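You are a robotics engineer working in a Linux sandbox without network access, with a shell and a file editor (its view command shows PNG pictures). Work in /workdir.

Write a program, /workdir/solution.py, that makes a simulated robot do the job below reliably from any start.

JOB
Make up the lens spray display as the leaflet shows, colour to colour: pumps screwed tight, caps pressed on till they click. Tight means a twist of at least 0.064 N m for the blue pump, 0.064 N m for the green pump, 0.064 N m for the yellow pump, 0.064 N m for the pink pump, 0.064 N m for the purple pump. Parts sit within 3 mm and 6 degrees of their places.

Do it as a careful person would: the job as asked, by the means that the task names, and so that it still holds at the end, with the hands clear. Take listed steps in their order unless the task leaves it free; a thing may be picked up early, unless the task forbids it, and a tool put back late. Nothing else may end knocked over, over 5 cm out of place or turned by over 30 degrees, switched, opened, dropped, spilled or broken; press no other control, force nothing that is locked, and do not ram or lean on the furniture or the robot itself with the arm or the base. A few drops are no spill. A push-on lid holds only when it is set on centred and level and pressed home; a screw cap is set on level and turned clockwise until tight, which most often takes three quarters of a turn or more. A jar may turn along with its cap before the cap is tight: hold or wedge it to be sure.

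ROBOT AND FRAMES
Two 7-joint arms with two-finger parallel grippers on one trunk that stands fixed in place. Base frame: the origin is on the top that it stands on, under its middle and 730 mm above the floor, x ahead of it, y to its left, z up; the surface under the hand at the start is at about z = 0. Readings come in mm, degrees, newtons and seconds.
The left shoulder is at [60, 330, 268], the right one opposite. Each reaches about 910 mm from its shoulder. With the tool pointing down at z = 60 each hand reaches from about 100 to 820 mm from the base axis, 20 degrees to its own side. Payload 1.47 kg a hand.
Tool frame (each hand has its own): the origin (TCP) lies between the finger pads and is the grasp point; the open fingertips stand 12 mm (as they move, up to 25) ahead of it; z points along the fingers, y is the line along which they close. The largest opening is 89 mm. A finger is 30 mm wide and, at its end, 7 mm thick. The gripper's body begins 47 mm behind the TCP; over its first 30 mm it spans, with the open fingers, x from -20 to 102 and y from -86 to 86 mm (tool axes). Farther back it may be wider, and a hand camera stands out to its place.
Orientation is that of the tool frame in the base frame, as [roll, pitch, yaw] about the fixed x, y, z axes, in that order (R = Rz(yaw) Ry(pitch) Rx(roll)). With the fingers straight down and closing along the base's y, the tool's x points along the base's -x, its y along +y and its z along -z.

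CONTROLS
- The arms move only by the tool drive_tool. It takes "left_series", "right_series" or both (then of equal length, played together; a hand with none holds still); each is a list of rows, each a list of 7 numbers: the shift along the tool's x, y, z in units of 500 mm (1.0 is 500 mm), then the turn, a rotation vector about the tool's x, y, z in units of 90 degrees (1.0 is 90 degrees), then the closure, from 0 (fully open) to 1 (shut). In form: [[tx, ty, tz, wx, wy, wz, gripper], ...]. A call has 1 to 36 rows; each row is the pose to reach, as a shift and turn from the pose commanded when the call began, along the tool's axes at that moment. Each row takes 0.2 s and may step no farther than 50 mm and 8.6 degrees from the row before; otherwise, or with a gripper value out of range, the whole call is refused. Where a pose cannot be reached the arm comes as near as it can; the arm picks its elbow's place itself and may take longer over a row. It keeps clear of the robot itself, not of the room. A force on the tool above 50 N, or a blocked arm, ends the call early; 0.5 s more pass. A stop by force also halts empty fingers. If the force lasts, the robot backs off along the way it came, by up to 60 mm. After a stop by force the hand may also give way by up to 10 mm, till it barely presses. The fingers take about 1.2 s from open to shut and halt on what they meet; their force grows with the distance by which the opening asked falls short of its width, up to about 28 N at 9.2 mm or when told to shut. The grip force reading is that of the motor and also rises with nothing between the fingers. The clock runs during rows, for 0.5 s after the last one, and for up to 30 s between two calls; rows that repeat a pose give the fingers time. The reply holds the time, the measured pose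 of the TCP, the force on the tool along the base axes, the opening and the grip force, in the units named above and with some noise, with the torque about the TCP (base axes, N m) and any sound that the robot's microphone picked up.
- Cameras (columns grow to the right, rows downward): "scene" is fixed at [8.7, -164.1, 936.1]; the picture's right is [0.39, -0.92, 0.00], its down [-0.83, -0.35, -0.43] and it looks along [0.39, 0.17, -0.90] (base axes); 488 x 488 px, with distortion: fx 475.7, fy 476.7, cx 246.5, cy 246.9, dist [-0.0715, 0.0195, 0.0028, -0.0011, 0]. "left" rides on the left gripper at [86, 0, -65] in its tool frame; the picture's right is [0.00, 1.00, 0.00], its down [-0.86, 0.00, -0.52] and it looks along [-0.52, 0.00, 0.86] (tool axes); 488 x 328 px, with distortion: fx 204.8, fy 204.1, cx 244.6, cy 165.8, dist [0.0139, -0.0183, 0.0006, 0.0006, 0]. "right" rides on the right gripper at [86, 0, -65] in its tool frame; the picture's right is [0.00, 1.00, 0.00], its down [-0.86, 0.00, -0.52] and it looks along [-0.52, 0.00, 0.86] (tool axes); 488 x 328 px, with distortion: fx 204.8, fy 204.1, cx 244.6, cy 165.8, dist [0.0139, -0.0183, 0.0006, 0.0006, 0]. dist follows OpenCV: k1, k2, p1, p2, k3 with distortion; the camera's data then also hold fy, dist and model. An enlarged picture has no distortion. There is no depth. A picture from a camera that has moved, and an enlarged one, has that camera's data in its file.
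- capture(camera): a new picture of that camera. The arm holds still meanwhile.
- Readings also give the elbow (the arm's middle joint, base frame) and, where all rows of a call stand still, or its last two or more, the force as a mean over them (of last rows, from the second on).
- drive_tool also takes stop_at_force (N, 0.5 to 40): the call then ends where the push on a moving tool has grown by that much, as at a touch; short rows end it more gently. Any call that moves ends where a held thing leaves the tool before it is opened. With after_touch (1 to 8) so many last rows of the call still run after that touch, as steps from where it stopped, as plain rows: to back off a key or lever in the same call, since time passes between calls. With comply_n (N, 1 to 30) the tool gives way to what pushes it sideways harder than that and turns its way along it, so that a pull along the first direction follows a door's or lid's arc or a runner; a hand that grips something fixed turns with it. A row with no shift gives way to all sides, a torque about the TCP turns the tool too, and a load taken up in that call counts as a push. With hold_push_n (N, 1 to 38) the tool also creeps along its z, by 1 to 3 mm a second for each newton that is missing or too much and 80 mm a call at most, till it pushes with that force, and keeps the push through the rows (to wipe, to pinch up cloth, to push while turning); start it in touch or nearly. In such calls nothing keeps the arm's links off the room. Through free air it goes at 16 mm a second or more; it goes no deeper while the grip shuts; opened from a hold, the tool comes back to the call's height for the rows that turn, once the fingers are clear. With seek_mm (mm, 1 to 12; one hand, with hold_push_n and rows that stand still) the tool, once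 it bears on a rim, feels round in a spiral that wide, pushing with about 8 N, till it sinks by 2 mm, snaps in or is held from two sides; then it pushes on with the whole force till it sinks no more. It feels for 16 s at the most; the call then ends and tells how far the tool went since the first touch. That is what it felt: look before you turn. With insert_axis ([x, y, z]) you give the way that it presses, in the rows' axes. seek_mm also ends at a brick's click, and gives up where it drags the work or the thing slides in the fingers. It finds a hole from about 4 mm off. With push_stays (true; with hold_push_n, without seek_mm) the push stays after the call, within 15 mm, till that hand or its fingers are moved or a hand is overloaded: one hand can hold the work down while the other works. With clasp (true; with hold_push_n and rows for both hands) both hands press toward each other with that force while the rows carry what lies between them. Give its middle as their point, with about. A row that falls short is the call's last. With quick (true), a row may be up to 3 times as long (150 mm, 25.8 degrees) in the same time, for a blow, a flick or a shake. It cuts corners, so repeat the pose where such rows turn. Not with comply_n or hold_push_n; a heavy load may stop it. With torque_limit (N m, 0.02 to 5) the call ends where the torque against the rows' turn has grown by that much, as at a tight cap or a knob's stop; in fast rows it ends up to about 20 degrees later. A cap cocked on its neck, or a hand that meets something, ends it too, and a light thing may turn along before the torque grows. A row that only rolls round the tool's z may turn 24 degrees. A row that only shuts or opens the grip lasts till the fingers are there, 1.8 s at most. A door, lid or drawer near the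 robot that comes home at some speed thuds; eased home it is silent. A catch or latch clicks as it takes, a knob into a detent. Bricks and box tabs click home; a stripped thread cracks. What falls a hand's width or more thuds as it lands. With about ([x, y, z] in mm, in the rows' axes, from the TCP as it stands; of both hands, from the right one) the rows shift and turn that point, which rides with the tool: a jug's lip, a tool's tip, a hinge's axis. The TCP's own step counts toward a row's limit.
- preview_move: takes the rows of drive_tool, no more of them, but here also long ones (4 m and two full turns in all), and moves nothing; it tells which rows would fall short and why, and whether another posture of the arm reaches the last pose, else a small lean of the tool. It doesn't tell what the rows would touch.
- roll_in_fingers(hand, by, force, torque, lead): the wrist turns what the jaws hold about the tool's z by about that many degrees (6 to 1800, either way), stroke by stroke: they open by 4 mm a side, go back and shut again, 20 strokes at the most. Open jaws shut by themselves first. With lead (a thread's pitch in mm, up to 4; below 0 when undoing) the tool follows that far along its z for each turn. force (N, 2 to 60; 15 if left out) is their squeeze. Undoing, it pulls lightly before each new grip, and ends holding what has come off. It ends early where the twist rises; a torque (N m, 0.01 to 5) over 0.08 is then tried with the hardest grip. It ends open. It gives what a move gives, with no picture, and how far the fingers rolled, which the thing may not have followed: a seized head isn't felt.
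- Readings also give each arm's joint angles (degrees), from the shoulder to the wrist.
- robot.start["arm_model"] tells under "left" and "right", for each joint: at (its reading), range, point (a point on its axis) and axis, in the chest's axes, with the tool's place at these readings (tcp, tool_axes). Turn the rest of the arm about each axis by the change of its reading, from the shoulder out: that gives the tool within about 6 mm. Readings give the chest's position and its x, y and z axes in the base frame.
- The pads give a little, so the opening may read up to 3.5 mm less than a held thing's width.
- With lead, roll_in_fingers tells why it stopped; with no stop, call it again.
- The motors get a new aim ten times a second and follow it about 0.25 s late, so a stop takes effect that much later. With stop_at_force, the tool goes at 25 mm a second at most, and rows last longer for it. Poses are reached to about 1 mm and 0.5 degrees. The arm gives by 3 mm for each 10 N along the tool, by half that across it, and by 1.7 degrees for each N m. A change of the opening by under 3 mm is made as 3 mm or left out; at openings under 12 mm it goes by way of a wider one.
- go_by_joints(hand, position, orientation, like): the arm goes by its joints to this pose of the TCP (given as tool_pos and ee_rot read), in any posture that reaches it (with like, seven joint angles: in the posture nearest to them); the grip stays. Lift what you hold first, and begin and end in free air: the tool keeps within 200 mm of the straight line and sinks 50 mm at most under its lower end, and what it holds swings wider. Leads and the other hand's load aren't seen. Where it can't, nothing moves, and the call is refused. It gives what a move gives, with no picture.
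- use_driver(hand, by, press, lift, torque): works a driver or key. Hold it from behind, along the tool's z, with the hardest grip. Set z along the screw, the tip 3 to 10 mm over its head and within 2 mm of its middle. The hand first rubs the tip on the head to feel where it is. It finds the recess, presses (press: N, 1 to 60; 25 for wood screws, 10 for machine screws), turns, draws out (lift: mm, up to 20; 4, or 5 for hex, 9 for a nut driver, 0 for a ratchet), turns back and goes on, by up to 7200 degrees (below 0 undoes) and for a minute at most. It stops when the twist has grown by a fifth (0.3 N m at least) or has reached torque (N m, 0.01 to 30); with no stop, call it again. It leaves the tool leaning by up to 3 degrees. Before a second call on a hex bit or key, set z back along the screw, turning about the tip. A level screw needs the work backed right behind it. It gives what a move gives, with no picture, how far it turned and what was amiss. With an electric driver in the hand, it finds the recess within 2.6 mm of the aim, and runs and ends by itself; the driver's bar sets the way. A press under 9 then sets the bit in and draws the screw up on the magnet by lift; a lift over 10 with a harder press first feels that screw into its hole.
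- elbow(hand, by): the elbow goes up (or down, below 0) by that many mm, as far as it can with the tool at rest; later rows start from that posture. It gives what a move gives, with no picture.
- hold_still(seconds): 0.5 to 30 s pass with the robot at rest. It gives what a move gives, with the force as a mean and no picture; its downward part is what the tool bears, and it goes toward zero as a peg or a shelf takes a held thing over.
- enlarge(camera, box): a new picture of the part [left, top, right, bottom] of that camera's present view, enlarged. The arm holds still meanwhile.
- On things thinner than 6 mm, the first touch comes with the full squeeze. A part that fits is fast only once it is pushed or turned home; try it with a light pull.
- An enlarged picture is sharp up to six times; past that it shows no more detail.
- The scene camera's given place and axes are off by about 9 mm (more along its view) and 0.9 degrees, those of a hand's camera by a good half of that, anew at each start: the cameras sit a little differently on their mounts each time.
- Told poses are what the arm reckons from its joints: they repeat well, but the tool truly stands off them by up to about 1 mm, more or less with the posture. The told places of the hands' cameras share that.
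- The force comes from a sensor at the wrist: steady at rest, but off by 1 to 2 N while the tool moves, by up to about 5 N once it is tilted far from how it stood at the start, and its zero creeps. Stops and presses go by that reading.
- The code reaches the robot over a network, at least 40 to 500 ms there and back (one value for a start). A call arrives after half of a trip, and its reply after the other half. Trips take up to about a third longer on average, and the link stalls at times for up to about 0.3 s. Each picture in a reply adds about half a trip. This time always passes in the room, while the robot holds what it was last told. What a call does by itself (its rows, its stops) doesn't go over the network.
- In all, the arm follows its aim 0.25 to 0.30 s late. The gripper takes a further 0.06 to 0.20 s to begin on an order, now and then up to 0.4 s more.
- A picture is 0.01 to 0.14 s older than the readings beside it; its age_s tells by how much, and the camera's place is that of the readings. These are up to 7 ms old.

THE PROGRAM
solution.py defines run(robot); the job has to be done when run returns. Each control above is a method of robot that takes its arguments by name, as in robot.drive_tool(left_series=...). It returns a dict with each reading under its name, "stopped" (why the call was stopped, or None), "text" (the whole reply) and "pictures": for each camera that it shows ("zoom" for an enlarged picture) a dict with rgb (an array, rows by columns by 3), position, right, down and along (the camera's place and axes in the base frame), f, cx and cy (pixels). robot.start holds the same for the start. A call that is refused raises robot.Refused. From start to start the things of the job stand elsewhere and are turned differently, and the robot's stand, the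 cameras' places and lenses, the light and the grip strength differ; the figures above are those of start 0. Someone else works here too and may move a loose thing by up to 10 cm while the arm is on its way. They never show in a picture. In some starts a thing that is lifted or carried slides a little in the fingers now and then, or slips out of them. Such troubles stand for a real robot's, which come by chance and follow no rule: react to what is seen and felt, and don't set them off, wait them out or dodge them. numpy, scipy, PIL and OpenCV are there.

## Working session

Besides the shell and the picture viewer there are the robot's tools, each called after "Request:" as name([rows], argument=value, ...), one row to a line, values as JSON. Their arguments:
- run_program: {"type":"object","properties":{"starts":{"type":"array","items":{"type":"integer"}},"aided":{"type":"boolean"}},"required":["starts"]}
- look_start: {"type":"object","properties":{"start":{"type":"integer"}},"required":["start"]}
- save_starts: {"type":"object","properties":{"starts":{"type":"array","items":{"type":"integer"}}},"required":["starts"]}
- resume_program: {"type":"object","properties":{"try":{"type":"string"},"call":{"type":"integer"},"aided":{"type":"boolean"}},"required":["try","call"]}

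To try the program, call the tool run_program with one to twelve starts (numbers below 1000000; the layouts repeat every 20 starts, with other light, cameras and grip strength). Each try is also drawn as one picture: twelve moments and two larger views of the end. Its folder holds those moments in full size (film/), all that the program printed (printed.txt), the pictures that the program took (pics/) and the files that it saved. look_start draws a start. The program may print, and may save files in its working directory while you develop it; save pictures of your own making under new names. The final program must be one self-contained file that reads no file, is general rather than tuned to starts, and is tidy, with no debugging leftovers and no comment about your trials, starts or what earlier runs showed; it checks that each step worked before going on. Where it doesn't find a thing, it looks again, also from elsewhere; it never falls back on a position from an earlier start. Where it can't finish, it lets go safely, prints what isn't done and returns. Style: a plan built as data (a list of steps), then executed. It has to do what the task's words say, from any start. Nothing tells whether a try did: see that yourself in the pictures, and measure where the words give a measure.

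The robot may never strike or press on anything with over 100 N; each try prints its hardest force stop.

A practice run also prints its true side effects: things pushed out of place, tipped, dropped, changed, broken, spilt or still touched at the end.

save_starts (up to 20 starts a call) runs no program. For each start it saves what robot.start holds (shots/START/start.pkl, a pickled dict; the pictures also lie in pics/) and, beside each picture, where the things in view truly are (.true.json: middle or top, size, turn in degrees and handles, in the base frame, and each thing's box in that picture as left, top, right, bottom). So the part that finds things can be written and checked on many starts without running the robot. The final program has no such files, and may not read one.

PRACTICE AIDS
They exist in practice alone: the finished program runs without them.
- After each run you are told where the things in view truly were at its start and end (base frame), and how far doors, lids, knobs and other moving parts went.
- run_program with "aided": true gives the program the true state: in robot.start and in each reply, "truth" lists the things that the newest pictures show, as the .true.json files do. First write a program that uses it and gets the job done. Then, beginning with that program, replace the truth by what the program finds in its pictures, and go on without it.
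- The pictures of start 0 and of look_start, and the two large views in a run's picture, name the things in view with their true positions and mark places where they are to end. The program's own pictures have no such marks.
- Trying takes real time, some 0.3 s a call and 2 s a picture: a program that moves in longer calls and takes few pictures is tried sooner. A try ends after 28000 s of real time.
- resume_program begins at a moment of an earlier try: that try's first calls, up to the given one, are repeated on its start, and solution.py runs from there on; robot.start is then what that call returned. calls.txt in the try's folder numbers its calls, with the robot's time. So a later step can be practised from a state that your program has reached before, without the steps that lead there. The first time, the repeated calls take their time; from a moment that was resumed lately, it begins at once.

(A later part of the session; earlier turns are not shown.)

Request:
run_program(starts=[52,53,54,55,56,57,58,59,60,61,62,63], aided=true)

```text
start 52: the program ran to its end; ended at 1000 s after 499 calls; force stops 0; side effects: none; picture: runs/030_start52/film.png
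truly, at the start (base frame, mm): counter block middle [413.0, -85.0, 14.0], turned -89.0 degrees; blue bottle middle [384.0, 135.0, 39.0], turned 97.0 degrees; green bottle middle [302.0, 109.0, 39.0], turned 82.0 degrees; yellow bottle middle [476.0, 235.0, 39.0], turned -10.0 degrees; pink bottle middle [323.0, 34.0, 39.0], turned -87.0 degrees; purple bottle middle [193.0, 215.0, 39.0], turned -27.0 degrees; header card middle [272.0, -308.0, 83.0], turned -3.0 degrees; blue pump middle [511.0, -280.0, 12.0], turned 162.0 degrees; blue cap middle [159.0, -140.0, 12.0], turned 162.0 degrees; green pump middle [555.0, 77.0, 12.0], turned -123.0 degrees; green cap middle [478.0, 154.0, 12.0], turned -14.0 degrees; yellow pump middle [294.0, -152.0, 12.0], turned -125.0 degrees; yellow cap middle [223.0, 64.0, 12.0], turned 129.0 degrees; pink pump middle [547.0, -42.0, 12.0], turned -103.0 degrees; pink cap middle [238.0, -56.0, 12.0], turned -131.0 degrees; purple pump middle [176.0, 38.0, 12.0], turned 114.0 degrees
truly, at the end (base frame, mm): counter block middle [412.0, -86.0, 14.0], turned -90.0 degrees; blue bottle middle [400.0, 14.0, 47.0], turned 0.0 degrees; green bottle middle [400.0, -37.0, 47.0], turned 1.0 degrees; yellow bottle middle [400.0, -87.0, 47.0], turned 0.0 degrees; pink bottle middle [400.0, -136.0, 47.0], turned -179.0 degrees; purple bottle middle [400.0, -186.0, 47.0], turned -89.0 degrees; header card middle [439.0, -86.0, 88.0], turned 90.0 degrees; blue pump middle [400.0, 14.0, 67.0], turned 121.0 degrees; blue cap middle [400.0, 14.0, 102.0], turned 57.0 degrees; green pump middle [400.0, -37.0, 67.0], turned 135.0 degrees; green cap middle [400.0, -37.0, 102.0], turned 46.0 degrees; yellow pump middle [400.0, -87.0, 67.0],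 turned 26.0 degrees; yellow cap middle [400.0, -87.0, 102.0], turned -43.0 degrees; pink pump middle [400.0, -136.0, 67.0], turned 166.0 degrees; pink cap middle [400.0, -136.0, 102.0], turned 35.0 degrees; purple pump middle [400.0, -186.0, 67.0], turned 166.0 degrees
 277  561.0 laid aside green pump
 321  658.0 slide [ -23.9 -140. ]
 467  936.2 slide [ 23.2 140. ]
The display is made up.
calls 499 t 999.6 cpu 104 seeks 3

start 53: the program ran to its end; ended at 929 s after 488 calls; force stops 0; side effects: none; picture: runs/030_start53/film.png
truly, at the start (base frame, mm): counter block middle [402.0, 15.0, 14.0], turned -93.0 degrees; blue bottle middle [324.0, 267.0, 39.0], turned 134.0 degrees; green bottle middle [502.0, 201.0, 39.0], turned -10.0 degrees; yellow bottle middle [166.0, 160.0, 39.0], turned 122.0 degrees; pink bottle middle [267.0, 261.0, 39.0], turned 161.0 degrees; purple bottle middle [498.0, 300.0, 39.0], turned -147.0 degrees; header card middle [396.0, -205.0, 83.0], turned -18.0 degrees; blue pump middle [316.0, -51.0, 12.0], turned -104.0 degrees; blue cap middle [294.0, 55.0, 12.0], turned 161.0 degrees; green pump middle [425.0, 217.0, 12.0], turned 109.0 degrees; green cap middle [240.0, -221.0, 12.0], turned 130.0 degrees; yellow pump middle [189.0, 52.0, 12.0], turned -40.0 degrees; yellow cap middle [262.0, 5.0, 12.0], turned 71.0 degrees; pink pump middle [339.0, 207.0, 12.0], turned -51.0 degrees; pink cap middle [233.0, -115.0, 12.0], turned 152.0 degrees; purple pump middle [143.0, -83.0, 12.0], turned 15.0 degrees
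truly, at the end (base frame, mm): counter block middle [400.0, 18.0, 14.0], turned -93.0 degrees; blue bottle middle [394.0, 119.0, 47.0], turned -2.0 degrees; green bottle middle [391.0, 69.0, 47.0], turned 177.0 degrees; yellow bottle middle [389.0, 19.0, 47.0], turned -92.0 degrees; pink bottle middle [385.0, -31.0, 47.0], turned 88.0 degrees; purple bottle middle [383.0, -80.0, 47.0], turned -93.0 degrees; header card middle [427.0, 17.0, 88.0], turned 86.0 degrees; blue pump middle [394.0, 119.0, 67.0], turned 87.0 degrees; blue cap middle [394.0, 119.0, 102.0], turned -93.0 degrees; green pump middle [391.0, 69.0, 67.0], turned -138.0 degrees; green cap middle [391.0, 69.0, 102.0], turned 90.0 degrees; yellow pump middle [389.0, 19.0, 67.0], turned -139.0 degrees; yellow cap middle [389.0, 19.0, 102.0], turned -87.0 degrees; pink pump middle [385.0, -31.0, 67.0], turned -137.0 degrees; pink cap middle [385.0, -31.0, 102.0], turned -43.0 degrees; purple pump middle [383.0, -80.0, 67.0], turned -49.0 degrees
 431  845.8   refind card 0.90 2 [-40.3  -5.    0.2  -2.1   0.   -0.1]  err [ 40.3 -10.9   0. ] tilt 0/2
 431  845.8 !! slot card (card) : the card is not where it was
 435  849.0   refind card 0.29 2 [ 0. -0.  0. -0.  0.  0.] LOST err [ 40.3 -10.9   0. ] tilt 0/2
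 435  849.0 !! slot card (card) : the card is not where it was
 435  849.0 search ['card']
 450  873.6   refind card 0.19 2 [0. 0. 0. 0. 0. 0.] LOST err [ 40.  -12.5   0. ] tilt 0/2
The display is made up.
calls 488 t 928.8 cpu 98 seeks 1

start 54: the program ran to its end; ended at 992 s after 492 calls; force stops 0; side effects: none; picture: runs/030_start54/film.png
truly, at the start (base frame, mm): counter block middle [395.0, -73.0, 14.0], turned -91.0 degrees; blue bottle middle [264.0, 138.0, 39.0], turned 72.0 degrees; green bottle middle [329.0, 149.0, 39.0], turned 38.0 degrees; yellow bottle middle [201.0, 142.0, 39.0], turned -149.0 degrees; pink bottle middle [214.0, 213.0, 39.0], turned -72.0 degrees; purple bottle middle [270.0, -167.0, 39.0], turned -73.0 degrees; header card middle [334.0, -247.0, 83.0], turned 4.0 degrees; blue pump middle [257.0, -4.0, 12.0], turned 12.0 degrees; blue cap middle [296.0, 199.0, 12.0], turned 48.0 degrees; green pump middle [488.0, 120.0, 12.0], turned 45.0 degrees; green cap middle [424.0, 155.0, 12.0], turned 164.0 degrees; yellow pump middle [491.0, -292.0, 12.0], turned 80.0 degrees; yellow cap middle [363.0, 89.0, 12.0], turned -74.0 degrees; pink pump middle [540.0, 52.0, 12.0], turned -82.0 degrees; pink cap middle [544.0, -269.0, 12.0], turned 67.0 degrees; purple pump middle [388.0, -369.0, 12.0], turned -28.0 degrees
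truly, at the end (base frame, mm): counter block middle [395.0, -73.0, 14.0], turned -91.0 degrees; blue bottle middle [385.0, 27.0, 47.0], turned -90.0 degrees; green bottle middle [384.0, -23.0, 47.0], turned 1.0 degrees; yellow bottle middle [383.0, -73.0, 47.0], turned -180.0 degrees; pink bottle middle [383.0, -122.0, 47.0], turned -1.0 degrees; purple bottle middle [382.0, -173.0, 47.0], turned -90.0 degrees; header card middle [417.0, -73.0, 88.0], turned -91.0 degrees; blue pump middle [385.0, 27.0, 67.0], turned 94.0 degrees; blue cap middle [385.0, 27.0, 102.0], turned -3.0 degrees; green pump middle [384.0, -23.0, 67.0], turned 30.0 degrees; green cap middle [384.0, -23.0, 102.0], turned -177.0 degrees; yellow pump middle [383.0, -73.0, 67.0], turned -179.0 degrees; yellow cap middle [383.0, -73.0, 102.0], turned -118.0 degrees; pink pump middle [383.0, -122.0, 67.0], turned 150.0 degrees; pink cap middle [383.0, -122.0, 102.0], turned -102.0 degrees; purple pump middle [382.0, -173.0, 67.0], turned 62.0 degrees
 313  634.4 slide [-40.  -0.]
 460  921.5 slide [39.3 -1.2]
The display is made up.
calls 492 t 992.0 cpu 93 seeks 1

start 55: the program ran to its end; ended at 1187 s after 605 calls; force stops 0; side effects: none; picture: runs/030_start55/film.png
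truly, at the start (base frame, mm): counter block middle [384.0, -121.0, 14.0], turned -88.0 degrees; blue bottle middle [311.0, 146.0, 39.0], turned -130.0 degrees; green bottle middle [267.0, 244.0, 39.0], turned 72.0 degrees; yellow bottle middle [125.0, 190.0, 39.0], turned -13.0 degrees; pink bottle middle [278.0, 32.0, 39.0], turned 154.0 degrees; purple bottle middle [145.0, 63.0, 39.0], turned 10.0 degrees; header card middle [437.0, -303.0, 83.0], turned 0.0 degrees; blue pump middle [303.0, 100.0, 12.0], turned 0.0 degrees; blue cap middle [127.0, -24.0, 12.0], turned 31.0 degrees; green pump middle [262.0, -99.0, 12.0], turned -98.0 degrees; green cap middle [309.0, -20.0, 12.0], turned -157.0 degrees; yellow pump middle [536.0, -126.0, 49.0], turned 57.0 degrees; yellow cap middle [249.0, -175.0, 12.0], turned 153.0 degrees; pink pump middle [213.0, 164.0, 12.0], turned 145.0 degrees; pink cap middle [460.0, -244.0, 12.0], turned 24.0 degrees; purple pump middle [458.0, 35.0, 12.0], turned 91.0 degrees
truly, at the end (base frame, mm): counter block middle [383.0, -121.0, 14.0], turned -89.0 degrees; blue bottle middle [369.0, -21.0, 47.0], turned 91.0 degrees; green bottle middle [371.0, -71.0, 47.0], turned -88.0 degrees; yellow bottle middle [199.0, -220.0, 14.0], turned 15.0 degrees; pink bottle middle [372.0, -171.0, 47.0], turned -177.0 degrees; purple bottle middle [374.0, -221.0, 47.0], turned 3.0 degrees; header card middle [406.0, -120.0, 88.0], turned -89.0 degrees; blue pump middle [369.0, -21.0, 67.0], turned -60.0 degrees; blue cap middle [369.0, -21.0, 102.0], turned -55.0 degrees; green pump middle [371.0, -71.0, 67.0], turned -178.0 degrees; green cap middle [371.0, -71.0, 102.0], turned -20.0 degrees; yellow pump middle [214.0, -205.0, 14.0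], turned 134.0 degrees; yellow cap middle [240.0, -181.0, 14.0], turned 134.0 degrees; pink pump middle [372.0, -171.0, 67.0], turned 156.0 degrees; pink cap middle [460.0, -244.0, 12.0], turned 24.0 degrees; purple pump middle [374.0, -221.0, 67.0], turned 151.0 degrees
 174  354.1 !! fit pump (green pump) : the green pump is not where it was
 309  646.4 !! fit pump (green pump) : the green pump is not where it was
 423  915.6 !! press cap (yellow cap) : the yellow cap does not go into its place
 424  917.2 unload yellow cap
 428  922.7 unload yellow cap
 432  928.0 unload yellow cap
Not done: press cap (yellow cap), since the yellow cap met something before it was down.
Not done: press cap (pink cap), since the yellow cap met something before it was down.
Not done: press cap (purple cap), since the yellow cap met something before it was down.
calls 605 t 1187.0 cpu 110 seeks 3

start 56: the program ran to its end; ended at 1140 s after 657 calls; force stops 0; side effects: none; picture: runs/030_start56/film.png
truly, at the start (base frame, mm): counter block middle [331.0, 2.0, 14.0], turned -91.0 degrees; blue bottle middle [382.0, 208.0, 39.0], turned 159.0 degrees; green bottle middle [220.0, -44.0, 39.0], turned -46.0 degrees; yellow bottle middle [317.0, 201.0, 39.0], turned 35.0 degrees; pink bottle middle [140.0, -32.0, 39.0], turned -172.0 degrees; purple bottle middle [202.0, 314.0, 39.0], turned -50.0 degrees; header card middle [399.0, -230.0, 83.0], turned -9.0 degrees; blue pump middle [454.0, 219.0, 12.0], turned 71.0 degrees; blue cap middle [112.0, 39.0, 12.0], turned 106.0 degrees; green pump middle [221.0, -196.0, 12.0], turned -22.0 degrees; green cap middle [256.0, 60.0, 12.0], turned -86.0 degrees; yellow pump middle [207.0, 37.0, 12.0],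 turned 101.0 degrees; yellow cap middle [199.0, -107.0, 12.0], turned -154.0 degrees; pink pump middle [408.0, -36.0, 12.0], turned 83.0 degrees; pink cap middle [209.0, 264.0, 12.0], turned -34.0 degrees; purple pump middle [235.0, 200.0, 12.0], turned -14.0 degrees
truly, at the end (base frame, mm): counter block middle [331.0, 2.0, 14.0], turned -91.0 degrees; blue bottle middle [321.0, 102.0, 47.0], turned 0.0 degrees; green bottle middle [320.0, 53.0, 47.0], turned 180.0 degrees; yellow bottle middle [318.0, 3.0, 47.0], turned -90.0 degrees; pink bottle middle [318.0, -48.0, 47.0], turned 89.0 degrees; purple bottle middle [317.0, -98.0, 47.0], turned -1.0 degrees; header card middle [353.0, 2.0, 88.0], turned 89.0 degrees; blue pump middle [321.0, 102.0, 67.0], turned 179.0 degrees; blue cap middle [321.0, 102.0, 102.0], turned -175.0 degrees; green pump middle [320.0, 53.0, 67.0], turned 165.0 degrees; green cap middle [320.0, 53.0, 102.0], turned -45.0 degrees; yellow pump middle [318.0, 3.0, 67.0], turned 99.0 degrees; yellow cap middle [318.0, 3.0, 102.0], turned -22.0 degrees; pink pump middle [318.0, -48.0, 67.0], turned -151.0 degrees; pink cap middle [318.0, -48.0, 102.0], turned -87.0 degrees; purple pump middle [317.0, -98.0, 67.0], turned -137.0 degrees
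 182  336.0 !! fit pump (yellow pump) : the fingers did not shut on the yellow pump as they should
 183  337.7 search ['yellow pump']
 192  347.4   watch yellow pump 0.56 6 [ -3.7  34.5 -51.1  16.2  14.5   2.1]  err [ 2.6 -1.6  5.9] tilt 105/90
 334  615.6 slide [40. -0.]
 367  661.0   in hand pink pump [ -2.6   0.7 -10.4   0.1   3.8   0.4] err [-8.5  2.1  1.5] tilt 4/10
 376  666.9   in hand pink pump [ 4.9  0.1 -9.7 -0.   8.8 -0. ] err [-11.    3.2  11.1] tilt 9/14
Not done: slot card (card), since the card is not where it was.
calls 657 t 1140.5 cpu 122 seeks 2

start 57: the program ran to its end; ended at 903 s after 456 calls; force stops 0; side effects: none; picture: runs/030_start57/film.png
truly, at the start (base frame, mm): counter block middle [376.0, -64.0, 14.0], turned -90.0 degrees; blue bottle middle [203.0, 74.0, 39.0], turned -10.0 degrees; green bottle middle [261.0, 21.0, 39.0], turned 171.0 degrees; yellow bottle middle [376.0, 146.0, 39.0], turned -55.0 degrees; pink bottle middle [276.0, -129.0, 39.0], turned 72.0 degrees; purple bottle middle [167.0, 220.0, 39.0], turned -170.0 degrees; header card middle [380.0, -303.0, 83.0], turned 0.0 degrees; blue pump middle [544.0, -250.0, 12.0], turned 97.0 degrees; blue cap middle [230.0, -42.0, 12.0], turned 38.0 degrees; green pump middle [199.0, -331.0, 12.0], turned -20.0 degrees; green cap middle [308.0, 80.0, 12.0], turned -10.0 degrees; yellow pump middle [443.0, 220.0, 12.0], turned 23.0 degrees; yellow cap middle [184.0, -249.0, 12.0], turned -125.0 degrees; pink pump middle [498.0, 122.0, 12.0], turned 102.0 degrees; pink cap middle [294.0, -40.0, 12.0], turned 104.0 degrees; purple pump middle [310.0, -245.0, 12.0], turned -171.0 degrees
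truly, at the end (base frame, mm): counter block middle [374.0, -64.0, 14.0], turned -92.0 degrees; blue bottle middle [365.0, 37.0, 47.0], turned 179.0 degrees; green bottle middle [364.0, -13.0, 47.0], turned -1.0 degrees; yellow bottle middle [362.0, -63.0, 47.0], turned 180.0 degrees; pink bottle middle [361.0, -113.0, 47.0], turned -2.0 degrees; purple bottle middle [360.0, -164.0, 47.0], turned -91.0 degrees; header card middle [403.0, -64.0, 88.0], turned -92.0 degrees; blue pump middle [365.0, 37.0, 67.0], turned 104.0 degrees; blue cap middle [365.0, 37.0, 102.0], turned 64.0 degrees; green pump middle [364.0, -13.0, 67.0], turned 96.0 degrees; green cap middle [364.0, -13.0, 102.0], turned 108.0 degrees; yellow pump middle [362.0, -63.0, 67.0], turned -120.0 degrees; yellow cap middle [362.0, -63.0, 102.0], turned 63.0 degrees; pink pump middle [361.0, -113.0, 67.0], turned 178.0 degrees; pink cap middle [361.0, -113.0, 102.0], turned -145.0 degrees; purple pump middle [360.0, -164.0, 67.0], turned 135.0 degrees
The display is made up.
calls 456 t 902.8 cpu 87 seeks 1

start 58: the program ran to its end; ended at 1139 s after 507 calls; force stops 0; side effects: none; picture: runs/030_start58/film.png
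truly, at the start (base frame, mm): counter block middle [389.0, 43.0, 14.0], turned -75.0 degrees; blue bottle middle [537.0, 190.0, 39.0], turned -111.0 degrees; green bottle middle [168.0, 7.0, 39.0], turned 27.0 degrees; yellow bottle middle [284.0, 131.0, 39.0], turned -11.0 degrees; pink bottle middle [266.0, 268.0, 39.0], turned -6.0 degrees; purple bottle middle [456.0, 240.0, 39.0], turned 58.0 degrees; header card middle [285.0, -221.0, 83.0], turned -31.0 degrees; blue pump middle [524.0, 295.0, 12.0], turned -2.0 degrees; blue cap middle [256.0, 217.0, 12.0], turned 51.0 degrees; green pump middle [263.0, -22.0, 12.0], turned -170.0 degrees; green cap middle [488.0, 342.0, 12.0], turned -145.0 degrees; yellow pump middle [541.0, -78.0, 11.0], turned 3.0 degrees; yellow cap middle [382.0, 263.0, 12.0], turned 70.0 degrees; pink pump middle [505.0, 130.0, 49.0], turned -90.0 degrees; pink cap middle [208.0, 234.0, 12.0], turned 74.0 degrees; purple pump middle [461.0, -170.0, 12.0], turned -109.0 degrees
truly, at the end (base frame, mm): counter block middle [389.0, 42.0, 14.0], turned -75.0 degrees; blue bottle middle [352.0, 136.0, 47.0], turned 105.0 degrees; green bottle middle [365.0, 87.0, 47.0], turned 15.0 degrees; yellow bottle middle [378.0, 39.0, 47.0], turned -75.0 degrees; pink bottle middle [390.0, -9.0, 47.0], turned -75.0 degrees; purple bottle middle [403.0, -57.0, 47.0], turned 15.0 degrees; header card middle [418.0, 50.0, 88.0], turned 105.0 degrees; blue pump middle [352.0, 136.0, 67.0], turned 179.0 degrees; blue cap middle [352.0, 136.0, 102.0], turned 19.0 degrees; green pump middle [365.0, 87.0, 67.0], turned -163.0 degrees; green cap middle [365.0, 87.0, 102.0], turned 89.0 degrees; yellow pump middle [378.0, 39.0, 67.0], turned 163.0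 degrees; yellow cap middle [378.0, 39.0, 102.0], turned -140.0 degrees; pink pump middle [390.0, -9.0, 67.0], turned 63.0 degrees; pink cap middle [390.0, -9.0, 102.0], turned -102.0 degrees; purple pump middle [403.0, -57.0, 67.0], turned -180.0 degrees
 276  623.9 laid aside blue pump
 320  721.9 slide [-7.8 60. ]
 338  753.0 !! fit pump (yellow pump) : the yellow pump is not where it was
 472 1049.4 slide [  7.5 -60. ]
The display is made up.
calls 507 t 1138.7 cpu 107 seeks 3

start 59: the program ran to its end; ended at 946 s after 486 calls; force stops 0; side effects: none; picture: runs/030_start59/film.png
truly, at the start (base frame, mm): counter block middle [346.0, -41.0, 14.0], turned -96.0 degrees; blue bottle middle [123.0, 179.0, 39.0], turned -99.0 degrees; green bottle middle [127.0, 60.0, 39.0], turned -78.0 degrees; yellow bottle middle [476.0, 250.0, 39.0], turned -140.0 degrees; pink bottle middle [219.0, 171.0, 39.0], turned -3.0 degrees; purple bottle middle [218.0, -15.0, 39.0], turned -69.0 degrees; header card middle [460.0, -254.0, 83.0], turned -5.0 degrees; blue pump middle [395.0, 150.0, 12.0], turned 90.0 degrees; blue cap middle [264.0, -42.0, 12.0], turned 7.0 degrees; green pump middle [297.0, -292.0, 12.0], turned -171.0 degrees; green cap middle [519.0, 158.0, 12.0], turned 115.0 degrees; yellow pump middle [449.0, -168.0, 12.0], turned -140.0 degrees; yellow cap middle [453.0, -100.0, 12.0], turned 132.0 degrees; pink pump middle [293.0, 151.0, 12.0], turned -90.0 degrees; pink cap middle [266.0, 58.0, 12.0], turned -179.0 degrees; purple pump middle [451.0, 37.0, 12.0], turned 80.0 degrees
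truly, at the end (base frame, mm): counter block middle [345.0, -41.0, 14.0], turned -97.0 degrees; blue bottle middle [345.0, 60.0, 47.0], turned -97.0 degrees; green bottle middle [339.0, 10.0, 47.0], turned 174.0 degrees; yellow bottle middle [333.0, -40.0, 47.0], turned 84.0 degrees; pink bottle middle [327.0, -89.0, 47.0], turned -96.0 degrees; purple bottle middle [321.0, -138.0, 47.0], turned 174.0 degrees; header card middle [374.0, -45.0, 88.0], turned 83.0 degrees; blue pump middle [345.0, 60.0, 67.0], turned 38.0 degrees; blue cap middle [345.0, 60.0, 102.0], turned 174.0 degrees; green pump middle [339.0, 10.0, 67.0], turned 159.0 degrees; green cap middle [339.0, 10.0, 102.0], turned -101.0 degrees; yellow pump middle [333.0, -40.0, 67.0], turned 69.0 degrees; yellow cap middle [333.0, -40.0, 102.0], turned 135.0 degrees; pink pump middle [327.0, -89.0, 67.0], turned -53.0 degrees; pink cap middle [327.0, -89.0, 102.0], turned -75.0 degrees; purple pump middle [321.0, -138.0, 67.0], turned 39.0 degrees
 269  539.2 !! fit pump (pink pump) : the fingers did not shut on the pink pump as they should
 270  540.7 search ['pink pump']
 280  558.8   watch pink pump 0.61 6 [  0.  -50.6  31.1  33.4   0.   -0. ]  err [-0.8 -0.7  0.4] tilt 90/90
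The display is made up.
calls 486 t 945.6 cpu 102 seeks 2

start 60: the program ran to its end; ended at 975 s after 454 calls; force stops 0; side effects: none; picture: runs/030_start60/film.png
truly, at the start (base frame, mm): counter block middle [361.0, -54.0, 14.0], turned -88.0 degrees; blue bottle middle [372.0, 178.0, 39.0], turned -83.0 degrees; green bottle middle [171.0, 120.0, 39.0], turned 62.0 degrees; yellow bottle middle [462.0, 232.0, 39.0], turned -27.0 degrees; pink bottle middle [229.0, 27.0, 39.0], turned -25.0 degrees; purple bottle middle [105.0, 187.0, 39.0], turned -146.0 degrees; header card middle [407.0, -317.0, 83.0], turned -1.0 degrees; blue pump middle [481.0, 130.0, 12.0], turned -123.0 degrees; blue cap middle [254.0, -48.0, 12.0], turned 97.0 degrees; green pump middle [547.0, -130.0, 49.0], turned 108.0 degrees; green cap middle [578.0, 180.0, 12.0], turned 113.0 degrees; yellow pump middle [213.0, -240.0, 12.0], turned -111.0 degrees; yellow cap middle [285.0, 40.0, 12.0], turned -141.0 degrees; pink pump middle [434.0, -121.0, 12.0], turned 89.0 degrees; pink cap middle [379.0, -224.0, 12.0], turned 127.0 degrees; purple pump middle [273.0, -226.0, 12.0], turned -86.0 degrees
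truly, at the end (base frame, mm): counter block middle [360.0, -55.0, 14.0], turned -88.0 degrees; blue bottle middle [345.0, 45.0, 47.0], turned -177.0 degrees; green bottle middle [347.0, -5.0, 47.0], turned 2.0 degrees; yellow bottle middle [348.0, -56.0, 47.0], turned 2.0 degrees; pink bottle middle [349.0, -105.0, 47.0], turned -88.0 degrees; purple bottle middle [351.0, -155.0, 47.0], turned 93.0 degrees; header card middle [387.0, -53.0, 88.0], turned 91.0 degrees; blue pump middle [345.0, 45.0, 67.0], turned 48.0 degrees; blue cap middle [345.0, 45.0, 102.0], turned 43.0 degrees; green pump middle [347.0, -5.0, 67.0], turned -151.0 degrees; green cap middle [347.0, -5.0, 102.0], turned -179.0 degrees; yellow pump middle [348.0, -56.0, 67.0], turned 152.0 degrees; yellow cap middle [348.0, -56.0, 102.0], turned 151.0 degrees; pink pump middle [349.0, -105.0, 67.0], turned -133.0 degrees; pink cap middle [349.0, -105.0, 102.0], turned -128.0 degrees; purple pump middle [351.0, -155.0, 67.0], turned 167.0 degrees
The display is made up.
calls 454 t 974.8 cpu 113 seeks 2

start 61: the program ran to its end; ended at 1024 s after 560 calls; force stops 0; side effects: none; picture: runs/030_start61/film.png
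truly, at the start (base frame, mm): counter block middle [380.0, 20.0, 14.0], turned -90.0 degrees; blue bottle middle [191.0, 122.0, 39.0], turned -5.0 degrees; green bottle middle [530.0, 355.0, 39.0], turned -2.0 degrees; yellow bottle middle [462.0, 190.0, 39.0], turned 77.0 degrees; pink bottle middle [304.0, 272.0, 39.0], turned -84.0 degrees; purple bottle middle [129.0, 251.0, 39.0], turned 7.0 degrees; header card middle [363.0, -199.0, 83.0], turned -1.0 degrees; blue pump middle [421.0, 277.0, 12.0], turned -13.0 degrees; blue cap middle [189.0, 42.0, 12.0], turned -174.0 degrees; green pump middle [474.0, -274.0, 12.0], turned 160.0 degrees; green cap middle [458.0, -37.0, 12.0], turned 167.0 degrees; yellow pump middle [457.0, -93.0, 12.0], turned 63.0 degrees; yellow cap middle [379.0, -136.0, 12.0], turned -88.0 degrees; pink pump middle [283.0, -49.0, 12.0], turned -96.0 degrees; pink cap middle [306.0, 111.0, 12.0], turned -148.0 degrees; purple pump middle [252.0, -131.0, 12.0], turned 161.0 degrees
truly, at the end (base frame, mm): counter block middle [380.0, 20.0, 14.0], turned -90.0 degrees; blue bottle middle [368.0, 120.0, 47.0], turned -179.0 degrees; green bottle middle [368.0, 69.0, 47.0], turned -90.0 degrees; yellow bottle middle [368.0, 20.0, 47.0], turned -89.0 degrees; pink bottle middle [367.0, -30.0, 47.0], turned 90.0 degrees; purple bottle middle [368.0, -80.0, 47.0], turned -180.0 degrees; header card middle [405.0, 21.0, 88.0], turned -90.0 degrees; blue pump middle [368.0, 120.0, 67.0], turned 63.0 degrees; blue cap middle [368.0, 120.0, 102.0], turned -166.0 degrees; green pump middle [368.0, 69.0, 67.0], turned -179.0 degrees; green cap middle [368.0, 69.0, 102.0], turned -175.0 degrees; yellow pump middle [368.0, 20.0, 67.0],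 turned -30.0 degrees; yellow cap middle [368.0, 20.0, 102.0], turned 137.0 degrees; pink pump middle [367.0, -30.0, 67.0], turned 166.0 degrees; pink cap middle [367.0, -30.0, 102.0], turned -6.0 degrees; purple pump middle [368.0, -80.0, 67.0], turned -150.0 degrees
 147  268.2   in hand blue pump [-10.5   0.2  -6.9   0.    5.1   0.1] err [-6.8 -1.5 -7.5] tilt 5/8
 156  275.3   in hand blue pump [-9.1 -0.1 -8.4 -0.1 10.4 -0.2] err [-12.9  -4.2  -9.2] tilt 10/14
 165  285.2   in hand blue pump [ 9.1  0.1  0.9 -0.  -8.9 -0.1] err [-13.7  -3.8   0.5] tilt 9/26
 174  294.9 !! fit pump (blue pump) : the blue pump does not go into its place
 175  297.6 unload blue pump
 183  311.2   watch blue pump 0.61 2 [14.8  3.9  1.4  3.4 26.6 -0.7]  err [-0.   6.3 -5.6] tilt 90/105
The display is made up.
calls 560 t 1024.2 cpu 118 seeks 1

start 62: the program ran to its end; ended at 1300 s after 686 calls; force stops 0; side effects: spray card is still touched; picture: runs/030_start62/film.png
truly, at the start (base frame, mm): counter block middle [330.0, -30.0, 14.0], turned -90.0 degrees; blue bottle middle [401.0, 178.0, 39.0], turned 44.0 degrees; green bottle middle [108.0, 142.0, 39.0], turned -178.0 degrees; yellow bottle middle [348.0, 221.0, 39.0], turned -76.0 degrees; pink bottle middle [445.0, 262.0, 39.0], turned 110.0 degrees; purple bottle middle [246.0, 195.0, 39.0], turned -147.0 degrees; header card middle [330.0, -253.0, 83.0], turned 0.0 degrees; blue pump middle [156.0, 211.0, 12.0], turned -24.0 degrees; blue cap middle [436.0, -311.0, 12.0], turned 51.0 degrees; green cap middle [281.0, -195.0, 12.0], turned 25.0 degrees; yellow pump middle [234.0, -15.0, 12.0], turned 3.0 degrees; yellow cap middle [243.0, 59.0, 12.0], turned -6.0 degrees; pink pump middle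 [410.0, 94.0, 12.0], turned -69.0 degrees; pink cap middle [154.0, -59.0, 12.0], turned 90.0 degrees; purple pump middle [106.0, -30.0, 12.0], turned -89.0 degrees; purple cap middle [164.0, 289.0, 12.0], turned 177.0 degrees
truly, at the end (base frame, mm): counter block middle [329.0, -30.0, 14.0], turned -90.0 degrees; blue bottle middle [318.0, 70.0, 47.0], turned -90.0 degrees; green bottle middle [318.0, 20.0, 47.0], turned 1.0 degrees; yellow bottle middle [317.0, -30.0, 47.0], turned -179.0 degrees; pink bottle middle [317.0, -80.0, 47.0], turned 90.0 degrees; purple bottle middle [317.0, -130.0, 47.0], turned -179.0 degrees; header card middle [357.0, -35.0, 117.0], turned -90.0 degrees; blue pump middle [318.0, 70.0, 67.0], turned 45.0 degrees; blue cap middle [318.0, 70.0, 102.0], turned 167.0 degrees; green pump middle [318.0, 20.0, 67.0], turned -46.0 degrees; green cap middle [318.0, 20.0, 102.0], turned 13.0 degrees; yellow pump middle [317.0, -30.0, 67.0], turned -165.0 degrees; yellow cap middle [317.0, -30.0, 102.0], turned 158.0 degrees; pink pump middle [317.0, -80.0, 67.0], turned -136.0 degrees; pink cap middle [317.0, -80.0, 102.0], turned 41.0 degrees; purple pump middle [317.0, -130.0, 67.0], turned 34.0 degrees
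 296  647.7 slide [  8.1 -60. ]
 448  960.3 slide [-10.5  62.8]
 506 1055.5 !! slot card (card) : the card does not go into its place
 544 1106.4 !! slot card (card) : the card does not go into its place
 582 1156.9 !! slot card (card) : the card does not go into its place
 620 1208.0 !! slot card (card) : the card does not go into its place
LIMIT
calls 686 t 1300.2 cpu 124 seeks 1

start 63: the program ran to its end; ended at 1053 s after 511 calls; force stops 0; side effects: none; picture: runs/030_start63/film.png
truly, at the start (base frame, mm): counter block middle [330.0, 20.0, 14.0], turned -90.0 degrees; blue bottle middle [387.0, 279.0, 39.0], turned 5.0 degrees; green bottle middle [115.0, 129.0, 39.0], turned 51.0 degrees; yellow bottle middle [364.0, 226.0, 39.0], turned -116.0 degrees; pink bottle middle [147.0, 270.0, 39.0], turned 3.0 degrees; purple bottle middle [218.0, 225.0, 39.0], turned -178.0 degrees; header card middle [336.0, -229.0, 83.0], turned 5.0 degrees; blue pump middle [135.0, 1.0, 12.0], turned 93.0 degrees; blue cap middle [397.0, 86.0, 12.0], turned 85.0 degrees; green pump middle [191.0, -3.0, 12.0], turned 120.0 degrees; green cap middle [190.0, 69.0, 12.0], turned -118.0 degrees; yellow pump middle [468.0, 229.0, 12.0], turned -86.0 degrees; yellow cap middle [259.0, -25.0, 12.0], turned -135.0 degrees; pink pump middle [213.0, 132.0, 12.0], turned -26.0 degrees; pink cap middle [80.0, -135.0, 12.0], turned 27.0 degrees; purple pump middle [411.0, -128.0, 12.0], turned -84.0 degrees
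truly, at the end (base frame, mm): counter block middle [330.0, 21.0, 14.0], turned -90.0 degrees; blue bottle middle [319.0, 121.0, 47.0], turned -89.0 degrees; green bottle middle [318.0, 71.0, 47.0], turned 1.0 degrees; yellow bottle middle [319.0, 20.0, 47.0], turned 90.0 degrees; pink bottle middle [318.0, -29.0, 47.0], turned 2.0 degrees; purple bottle middle [318.0, -79.0, 47.0], turned 91.0 degrees; header card middle [352.0, 21.0, 88.0], turned -90.0 degrees; blue pump middle [319.0, 121.0, 67.0], turned -133.0 degrees; blue cap middle [319.0, 121.0, 102.0], turned -66.0 degrees; green pump middle [318.0, 71.0, 67.0], turned 166.0 degrees; green cap middle [318.0, 71.0, 102.0], turned -113.0 degrees; yellow pump middle [319.0, 20.0, 67.0], turned -176.0 degrees; yellow cap middle [319.0, 20.0, 102.0], turned 180.0 degrees; pink pump middle [318.0, -29.0, 67.0], turned -177.0 degrees; pink cap middle [318.0, -29.0, 102.0], turned 47.0 degrees; purple pump middle [318.0, -79.0, 67.0], turned 163.0 degrees
 175  358.0 !! fit pump (green pump) : the hand did not get down to the green pump
 176  359.7 search ['green pump']
 288  592.5 laid aside pink pump
 349  719.2 laid aside purple pump
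The display is made up.
calls 511 t 1052.9 cpu 111 seeks 1
```

View /workdir/runs/030_start57/film.png

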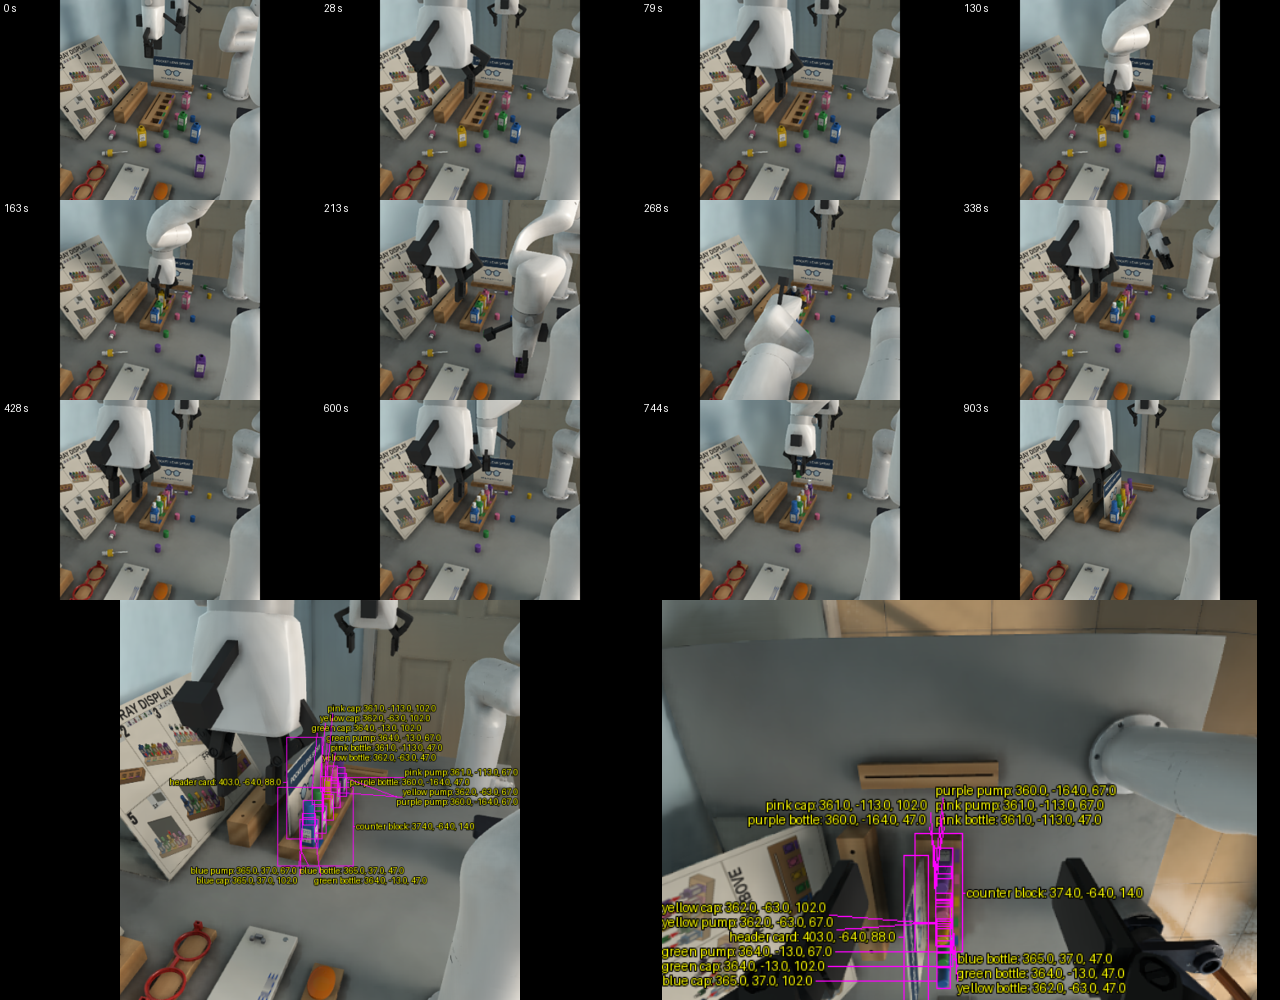

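```bash
cd /workdir; cat dev/tr.sh; ls runs/030_start57; cat runs/030_start57/printed.txt | tail -5; bash dev/tr.sh runs/030_start55 405 440 230
```

```text
# usage: tr.sh run from to [width]
sed 's/the commanded pose.*//; s/the force on the tool changed by as much as was asked/force/; s/stopped in row/st/; s/{.stop_at_force.: \([0-9.]*\)}/f\1/; s/ (left hand)//; s/ (right hand)//' /workdir/runs/$1/trace.txt | awk -v a=$2 -v b=$3 '$1>=a && $1<=b' | cut -c1-${4:-170}
calls.txt
film
film.png
log.pkl
notes.pkl
pics
printed.txt
solution.py
trace.txt
The display is made up.
calls 456 t 902.8 cpu 87 seeks 1sed: can't read /workdir/runs/runs/030_start55/trace.txt: No such file or directory
```

```bash
cd /workdir && bash dev/tr.sh 030_start55 380 440 230
```

```text
 381  799.0   refind block 0.64 1 [-1.2 -1.5  0.   0.  -0.  -0.1]  err [ 0.1  0.  -0.5] tilt 0/0
 381  799.0   sight [ 0.1  0.2  0.8  0.1 -0.1  0.2]
 382  803.7     r drive f4 [373.4 -74.2 149.5] w 20.50 F [ 0.3  1.  -0.2] M [-0.14, 0.05, 0.03] []
 384  803.7   refind block 0.64 2 [ 0.2  0.1 -0.   0.  -0.   0.4]  err [ 0.2 -0.2 -0.5] tilt 0/0
 384  803.7   sight [ 0.2  0.1 -0.2  0.1 -0.3  0.1]
 385  808.5     r drive f3 [373.1 -73.1 124.6] w 20.50 F [0.2 0.7 0.9] M [-0.14, 0.03, 0.03] ["st 13: force; 
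 386  810.9     r drive f10 [373.7 -73.2 123.2] w 20.50 F [0.3 0.6 0.5] M [-0.11, 0.06, 0.03] ['heard: snap', "st 8: force; 
 390  813.9   refind block 0.53 2 [-0.1  0.2  0.   0.  -0.   0.2]  err [ 0.5 -0.1 -0.5] tilt 0/0
 390  813.9   sight [ 0.1  0.1  0.2  0.1 -0.1 -0. ]
 390  813.9   offset green cap 0.55 -1.00 [371.0, -71.0, 102.0] 0
 390  813.9 STEP press cap (yellow cap) 1
 390  813.9 TAKE yellow cap right lean 0 0 at [ 249.3 -174.7   -0. ]
 394  819.0   refind yellow cap 0.93 2 [-0.4 -0.3 -0.  -0.   0.   0. ]  err [-0.1 -0.1 -0. ] tilt 0/0
 395  824.9     r drive f5 [ 249.1 -175.4   31.5] w 43.60 F [0.4 0.9 0. ] M [-0.13, 0.04, 0.02] []
 396  826.5   gripped 20.50 [-0.1  0.  -0.5  0.   0.  -0. ]
 399  830.6   refind block 0.64 1 [ 0.4 -0.1 -0.   0.  -0.  -0.5]  err [ 0.4 -0.5 -0.5] tilt 0/0
 399  830.6   sight [ 0.   0.2  0.1  0.3 -0.   0. ]
 400  835.5     r drive f4 [ 371.3 -122.4  149.1] w 19.40 F [0.1 1.2 0.2] M [-0.17, 0.01, 0.01] []
 402  835.5   refind block 0.65 2 [ 0.2 -0.2 -0.  -0.   0.   0. ]  err [ 0.2 -0.7 -0.5] tilt 0/0
 402  835.5   sight [-0.  -0.  -0.1 -0.   0.  -0. ]
 403  839.5     r drive f3 [ 371.2 -120.9  136.1] w 19.40 F [0.4 1.1 0.8] M [-0.15, 0.06, 0.0] ["st 8: force; 
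 404  841.2     r drive f7 [ 371.1 -120.8  135.1] w 19.40 F [ 0.2  1.9 -0.6] M [-0.05, 0.01, -0.01] ['heard: snap', "st 5: force; 
 405  858.6     r drive {'hold_push_n': 5, 'seek_mm': 3} [ 372.8 -123.   135.1] w 19.40 F [0.1 3.4 4.9] M [0.04, 0.08, -0.01] ['the right tool went since the first touch: [0.6, -2.2, 0.4]']
 406  859.9     r drive f3 [ 372.3 -123.4  135.3] w 19.40 F [0.9 2.5 0.3] M [-0.04, -0.03, 0.0] ["st 3: force; 
 408  863.1     r drive f4 [ 371.5 -122.3  149. ] w 19.40 F [ 0.2  1.  -0.3] M [-0.16, 0.05, 0.0] []
 410  863.1   refind block 0.59 2 [-0.   0.1 -0.   0.  -0.  -0. ]  err [ 0.3 -0.7 -0.5] tilt 0/0
 410  863.1   sight [ 0.1  0.  -0.1  0.  -0.1  0. ]
 411  867.3     r drive f3 [ 371.5 -121.7  135.3] w 19.40 F [0.5 1.2 0.7] M [-0.18, 0.01, 0.0] ["st 9: force; 
 412  868.9     r drive f7 [ 371.8 -121.5  135.3] w 19.40 F [0.7 1.3 0.6] M [-0.16, 0.0, -0.01] ["st 4: force; 
 413  886.3     r drive {'hold_push_n': 5, 'seek_mm': 3} [ 371.6 -123.5  135.1] w 19.40 F [0.5 4.  4.8] M [0.03, 0.01, 0.03] ['the right tool went since the first touch: [-0.2, -2.4, 0.1]']
 414  887.6     r drive f3 [ 370.4 -123.8  135.5] w 19.40 F [0.6 2.9 0.7] M [-0.07, -0.08, 0.0] ["st 3: force; 
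 416  890.0     r drive f4 [ 371.  -121.5  149.1] w 19.40 F [ 0.   1.1 -0.2] M [-0.21, 0.11, -0.01] []
 418  890.0   refind block 0.61 2 [-0.2 -0.   0.   0.  -0.   0. ]  err [ 0.3 -0.5 -0.5] tilt 0/0
 418  890.0   sight [ 0.1  0.1  0.1  0.1 -0.1  0. ]
 419  894.2     r drive f3 [ 372.3 -121.8  135.3] w 19.40 F [0.5 0.9 1. ] M [-0.14, 0.08, 0.0] ["st 9: force; 
 420  895.8     r drive f7 [ 372.7 -121.8  135.3] w 19.40 F [0.9 1.1 0.6] M [-0.17, -0.05, -0.01] ["st 4: force; 
 421  913.2     r drive {'hold_push_n': 5, 'seek_mm': 3} [ 372.4 -123.9  135.2] w 19.40 F [0.6 3.5 4.7] M [0.05, 0.04, 0.01] ['the right tool went since the first touch: [-0.4, -2.6, 0.1]']
 422  914.4     r drive f3 [ 372.  -124.3  135.4] w 19.40 F [0.9 2.9 0.6] M [0.01, 0.0, 0.01] ["st 2: force; 
 423  915.6 !! press cap (yellow cap) : the yellow cap does not go into its place
 423  915.6 recover
 424  917.2 unload yellow cap
 427  921.1     r drive f4 [ 250.3 -174.6  127.3] w 19.40 F [0.1 1.3 0.4] M [-0.17, 0.02, -0.02] ["st 2: force; 
 427  921.1 recover
 428  922.7 unload yellow cap
 431  926.4     r drive f4 [ 249.  -174.3  127.4] w 19.40 F [-0.2  1.2  1. ] M [-0.15, 0.0, 0.0] ["st 2: force; 
 431  926.4 recover
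 432  928.0 unload yellow cap
 435  931.5     r drive f4 [ 249.7 -174.4  127.7] w 19.40 F [0.6 1.2 1. ] M [-0.14, 0.12, -0.01] ["st 2: force; 
 435  931.5 recover
 436  933.1 unload yellow cap
 439  936.7     r drive f4 [ 249.2 -174.3  127.4] w 19.40 F [0.1 1.5 1.1] M [-0.15, 0.01, 0.0] ["st 2: force; 
 439  936.7 recover
 440  938.3 unload yellow cap
```

```bash
cd /workdir && bash dev/tr.sh 030_start53 420 490 200
```

```text
 421  829.2   refind block 0.76 2 [-0.   0.5  0.   0.   0.  -0. ]  err [ 1.7  0.6 -0.1] tilt 0/0
 421  829.2   sight [ 0.1 -0.1  0.4  0.1  0.  -0. ]
 422  833.8     r drive f3 [384.9 -80.5 121.9] w 19.60 F [-0.3 -0.2  0.8] M [-0.01, 0.05, 0.03] ["st 14: force; 
 423  836.1     r drive f10 [384.5 -80.2 120.4] w 19.60 F [-0.8 -1.4  1.4] M [-0.08, 0.12, 0.02] ['heard: snap', "st 8: force; 
 427  838.8   refind block 0.75 2 [-0.3 -0.5  0.   0.  -0.   0.1]  err [ 1.2  0.9 -0.1] tilt 0/0
 427  838.8   sight [ 0.2 -0.1  0.2 -0.  -0.2 -0.1]
 427  838.8   offset purple cap 0.62 2.04 None None
 427  838.8 STEP put holder back 1
 427  838.8 STEP slot card (card) 1
 427  838.8 TAKE card right lean 2 0 at [ 396.5 -207.7    3. ]
 431  845.8   refind card 0.90 2 [-40.3  -5.    0.2  -2.1   0.   -0.1]  err [ 40.3 -10.9   0. ] tilt 0/2
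 431  845.8 !! slot card (card) : the card is not where it was
 431  845.8 recover
 431  845.8 STEP slot card (card) 2
 431  845.8 TAKE card right lean 0 0 at [ 436.3 -215.8    3. ]
 435  849.0   refind card 0.29 2 [ 0. -0.  0. -0.  0.  0.] LOST err [ 40.3 -10.9   0. ] tilt 0/2
 435  849.0 !! slot card (card) : the card is not where it was
 435  849.0 recover
 435  849.0 search ['card']
 445  867.2 STEP slot card (card) 3
 445  867.2 TAKE card right lean 0 0 at [ 436.  -217.4    3. ]
 450  873.6   refind card 0.19 2 [0. 0. 0. 0. 0. 0.] LOST err [ 40.  -12.5   0. ] tilt 0/2
 450  873.6 !! slot card (card) : the card is not where it was
 450  873.6 recover
 450  873.6 search ['card']
 459  882.2   watch card 0.67 6 [41.7  3.3  0.   1.9 -0.  -0.1]  err [ 0.3  0.3 -0. ] tilt 2/2
 459  882.2 STEP slot card (card) 4
 459  882.2 TAKE card right lean 2 0 at [ 395.4 -207.1    3. ]
 464  888.9   refind card 0.89 2 [-0.  -4.8  0.1 -1.7  0.   0.4]  err [1.1 2.6 0. ] tilt 0/2
 465  895.1     r drive f5 [ 397.2 -203.1  146.8] w 26.80 F [ 0.  -0.3 -0.4] M [0.02, 0.03, 0.03] []
 466  896.5   gripped 2.90 [0.4 0.  0.7 0.  0.  0. ]
 469  900.7   refind block 0.48 1 [ 0.2  0.3 -0.   0.   0.  -0.1]  err [ 1.2  0.8 -0.1] tilt 0/0
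 469  900.7   sight [-0.3  0.2  0.7  0.3  0.1 -0. ]
 470  905.2     r drive f4 [427.8  17.3 182. ] w 2.90 F [-0.1 -0.1 -0.6] M [0.0, 0.02, 0.03] []
 474  905.2   sight [-0.2 -0.   0.6  0.3  0.1 -0.7]
 475  908.2     r drive f3 [427.3  16.9 178.2] w 2.90 F [-0.1 -0.4 -0.7] M [0.0, -0.03, 0.07] ["st 3: force; 
 477  910.3     r drive f4 [427.8  16.4 181.5] w 2.90 F [-0.2 -0.1 -0.6] M [0.0, 0.0, 0.03] []
 481  910.3   sight [-0.2  0.2  0.7  0.3 -0.  -0.6]
 482  914.9     r drive f3 [428.1  17.  159.5] w 2.90 F [-0.2 -0.5  0. ] M [0.09, 0.05, 0.08] ["st 11: force; 
 484  917.6 STEP inspect 1
 488  921.9   refind block 0.75 2 [-0.5  0.1 -0.   0.  -0.  -0. ]  err [ 1.2  0.6 -0.1] tilt 0/0
 488  921.9   sight [ 0.   0.5 -0.8  0.1 -0.  -0. ]
 488  921.9   offset card 0.86 -1.35 None None
 488  921.9   offset blue cap 0.66 -1.28 [394.0, 119.0, 102.0] 0
 488  921.9   offset green cap 0.69 -1.69 [391.0, 69.0, 102.0] 0
 488  921.9   offset yellow cap 0.59 -0.48 [389.0, 19.0, 102.0] 0
 488  921.9   offset pink cap 0.62 -0.81 [385.0, -31.0, 102.0] 0
 488  921.9   offset purple cap 0.66 -0.71 None None
 488  921.9 STEP withdraw 1
```

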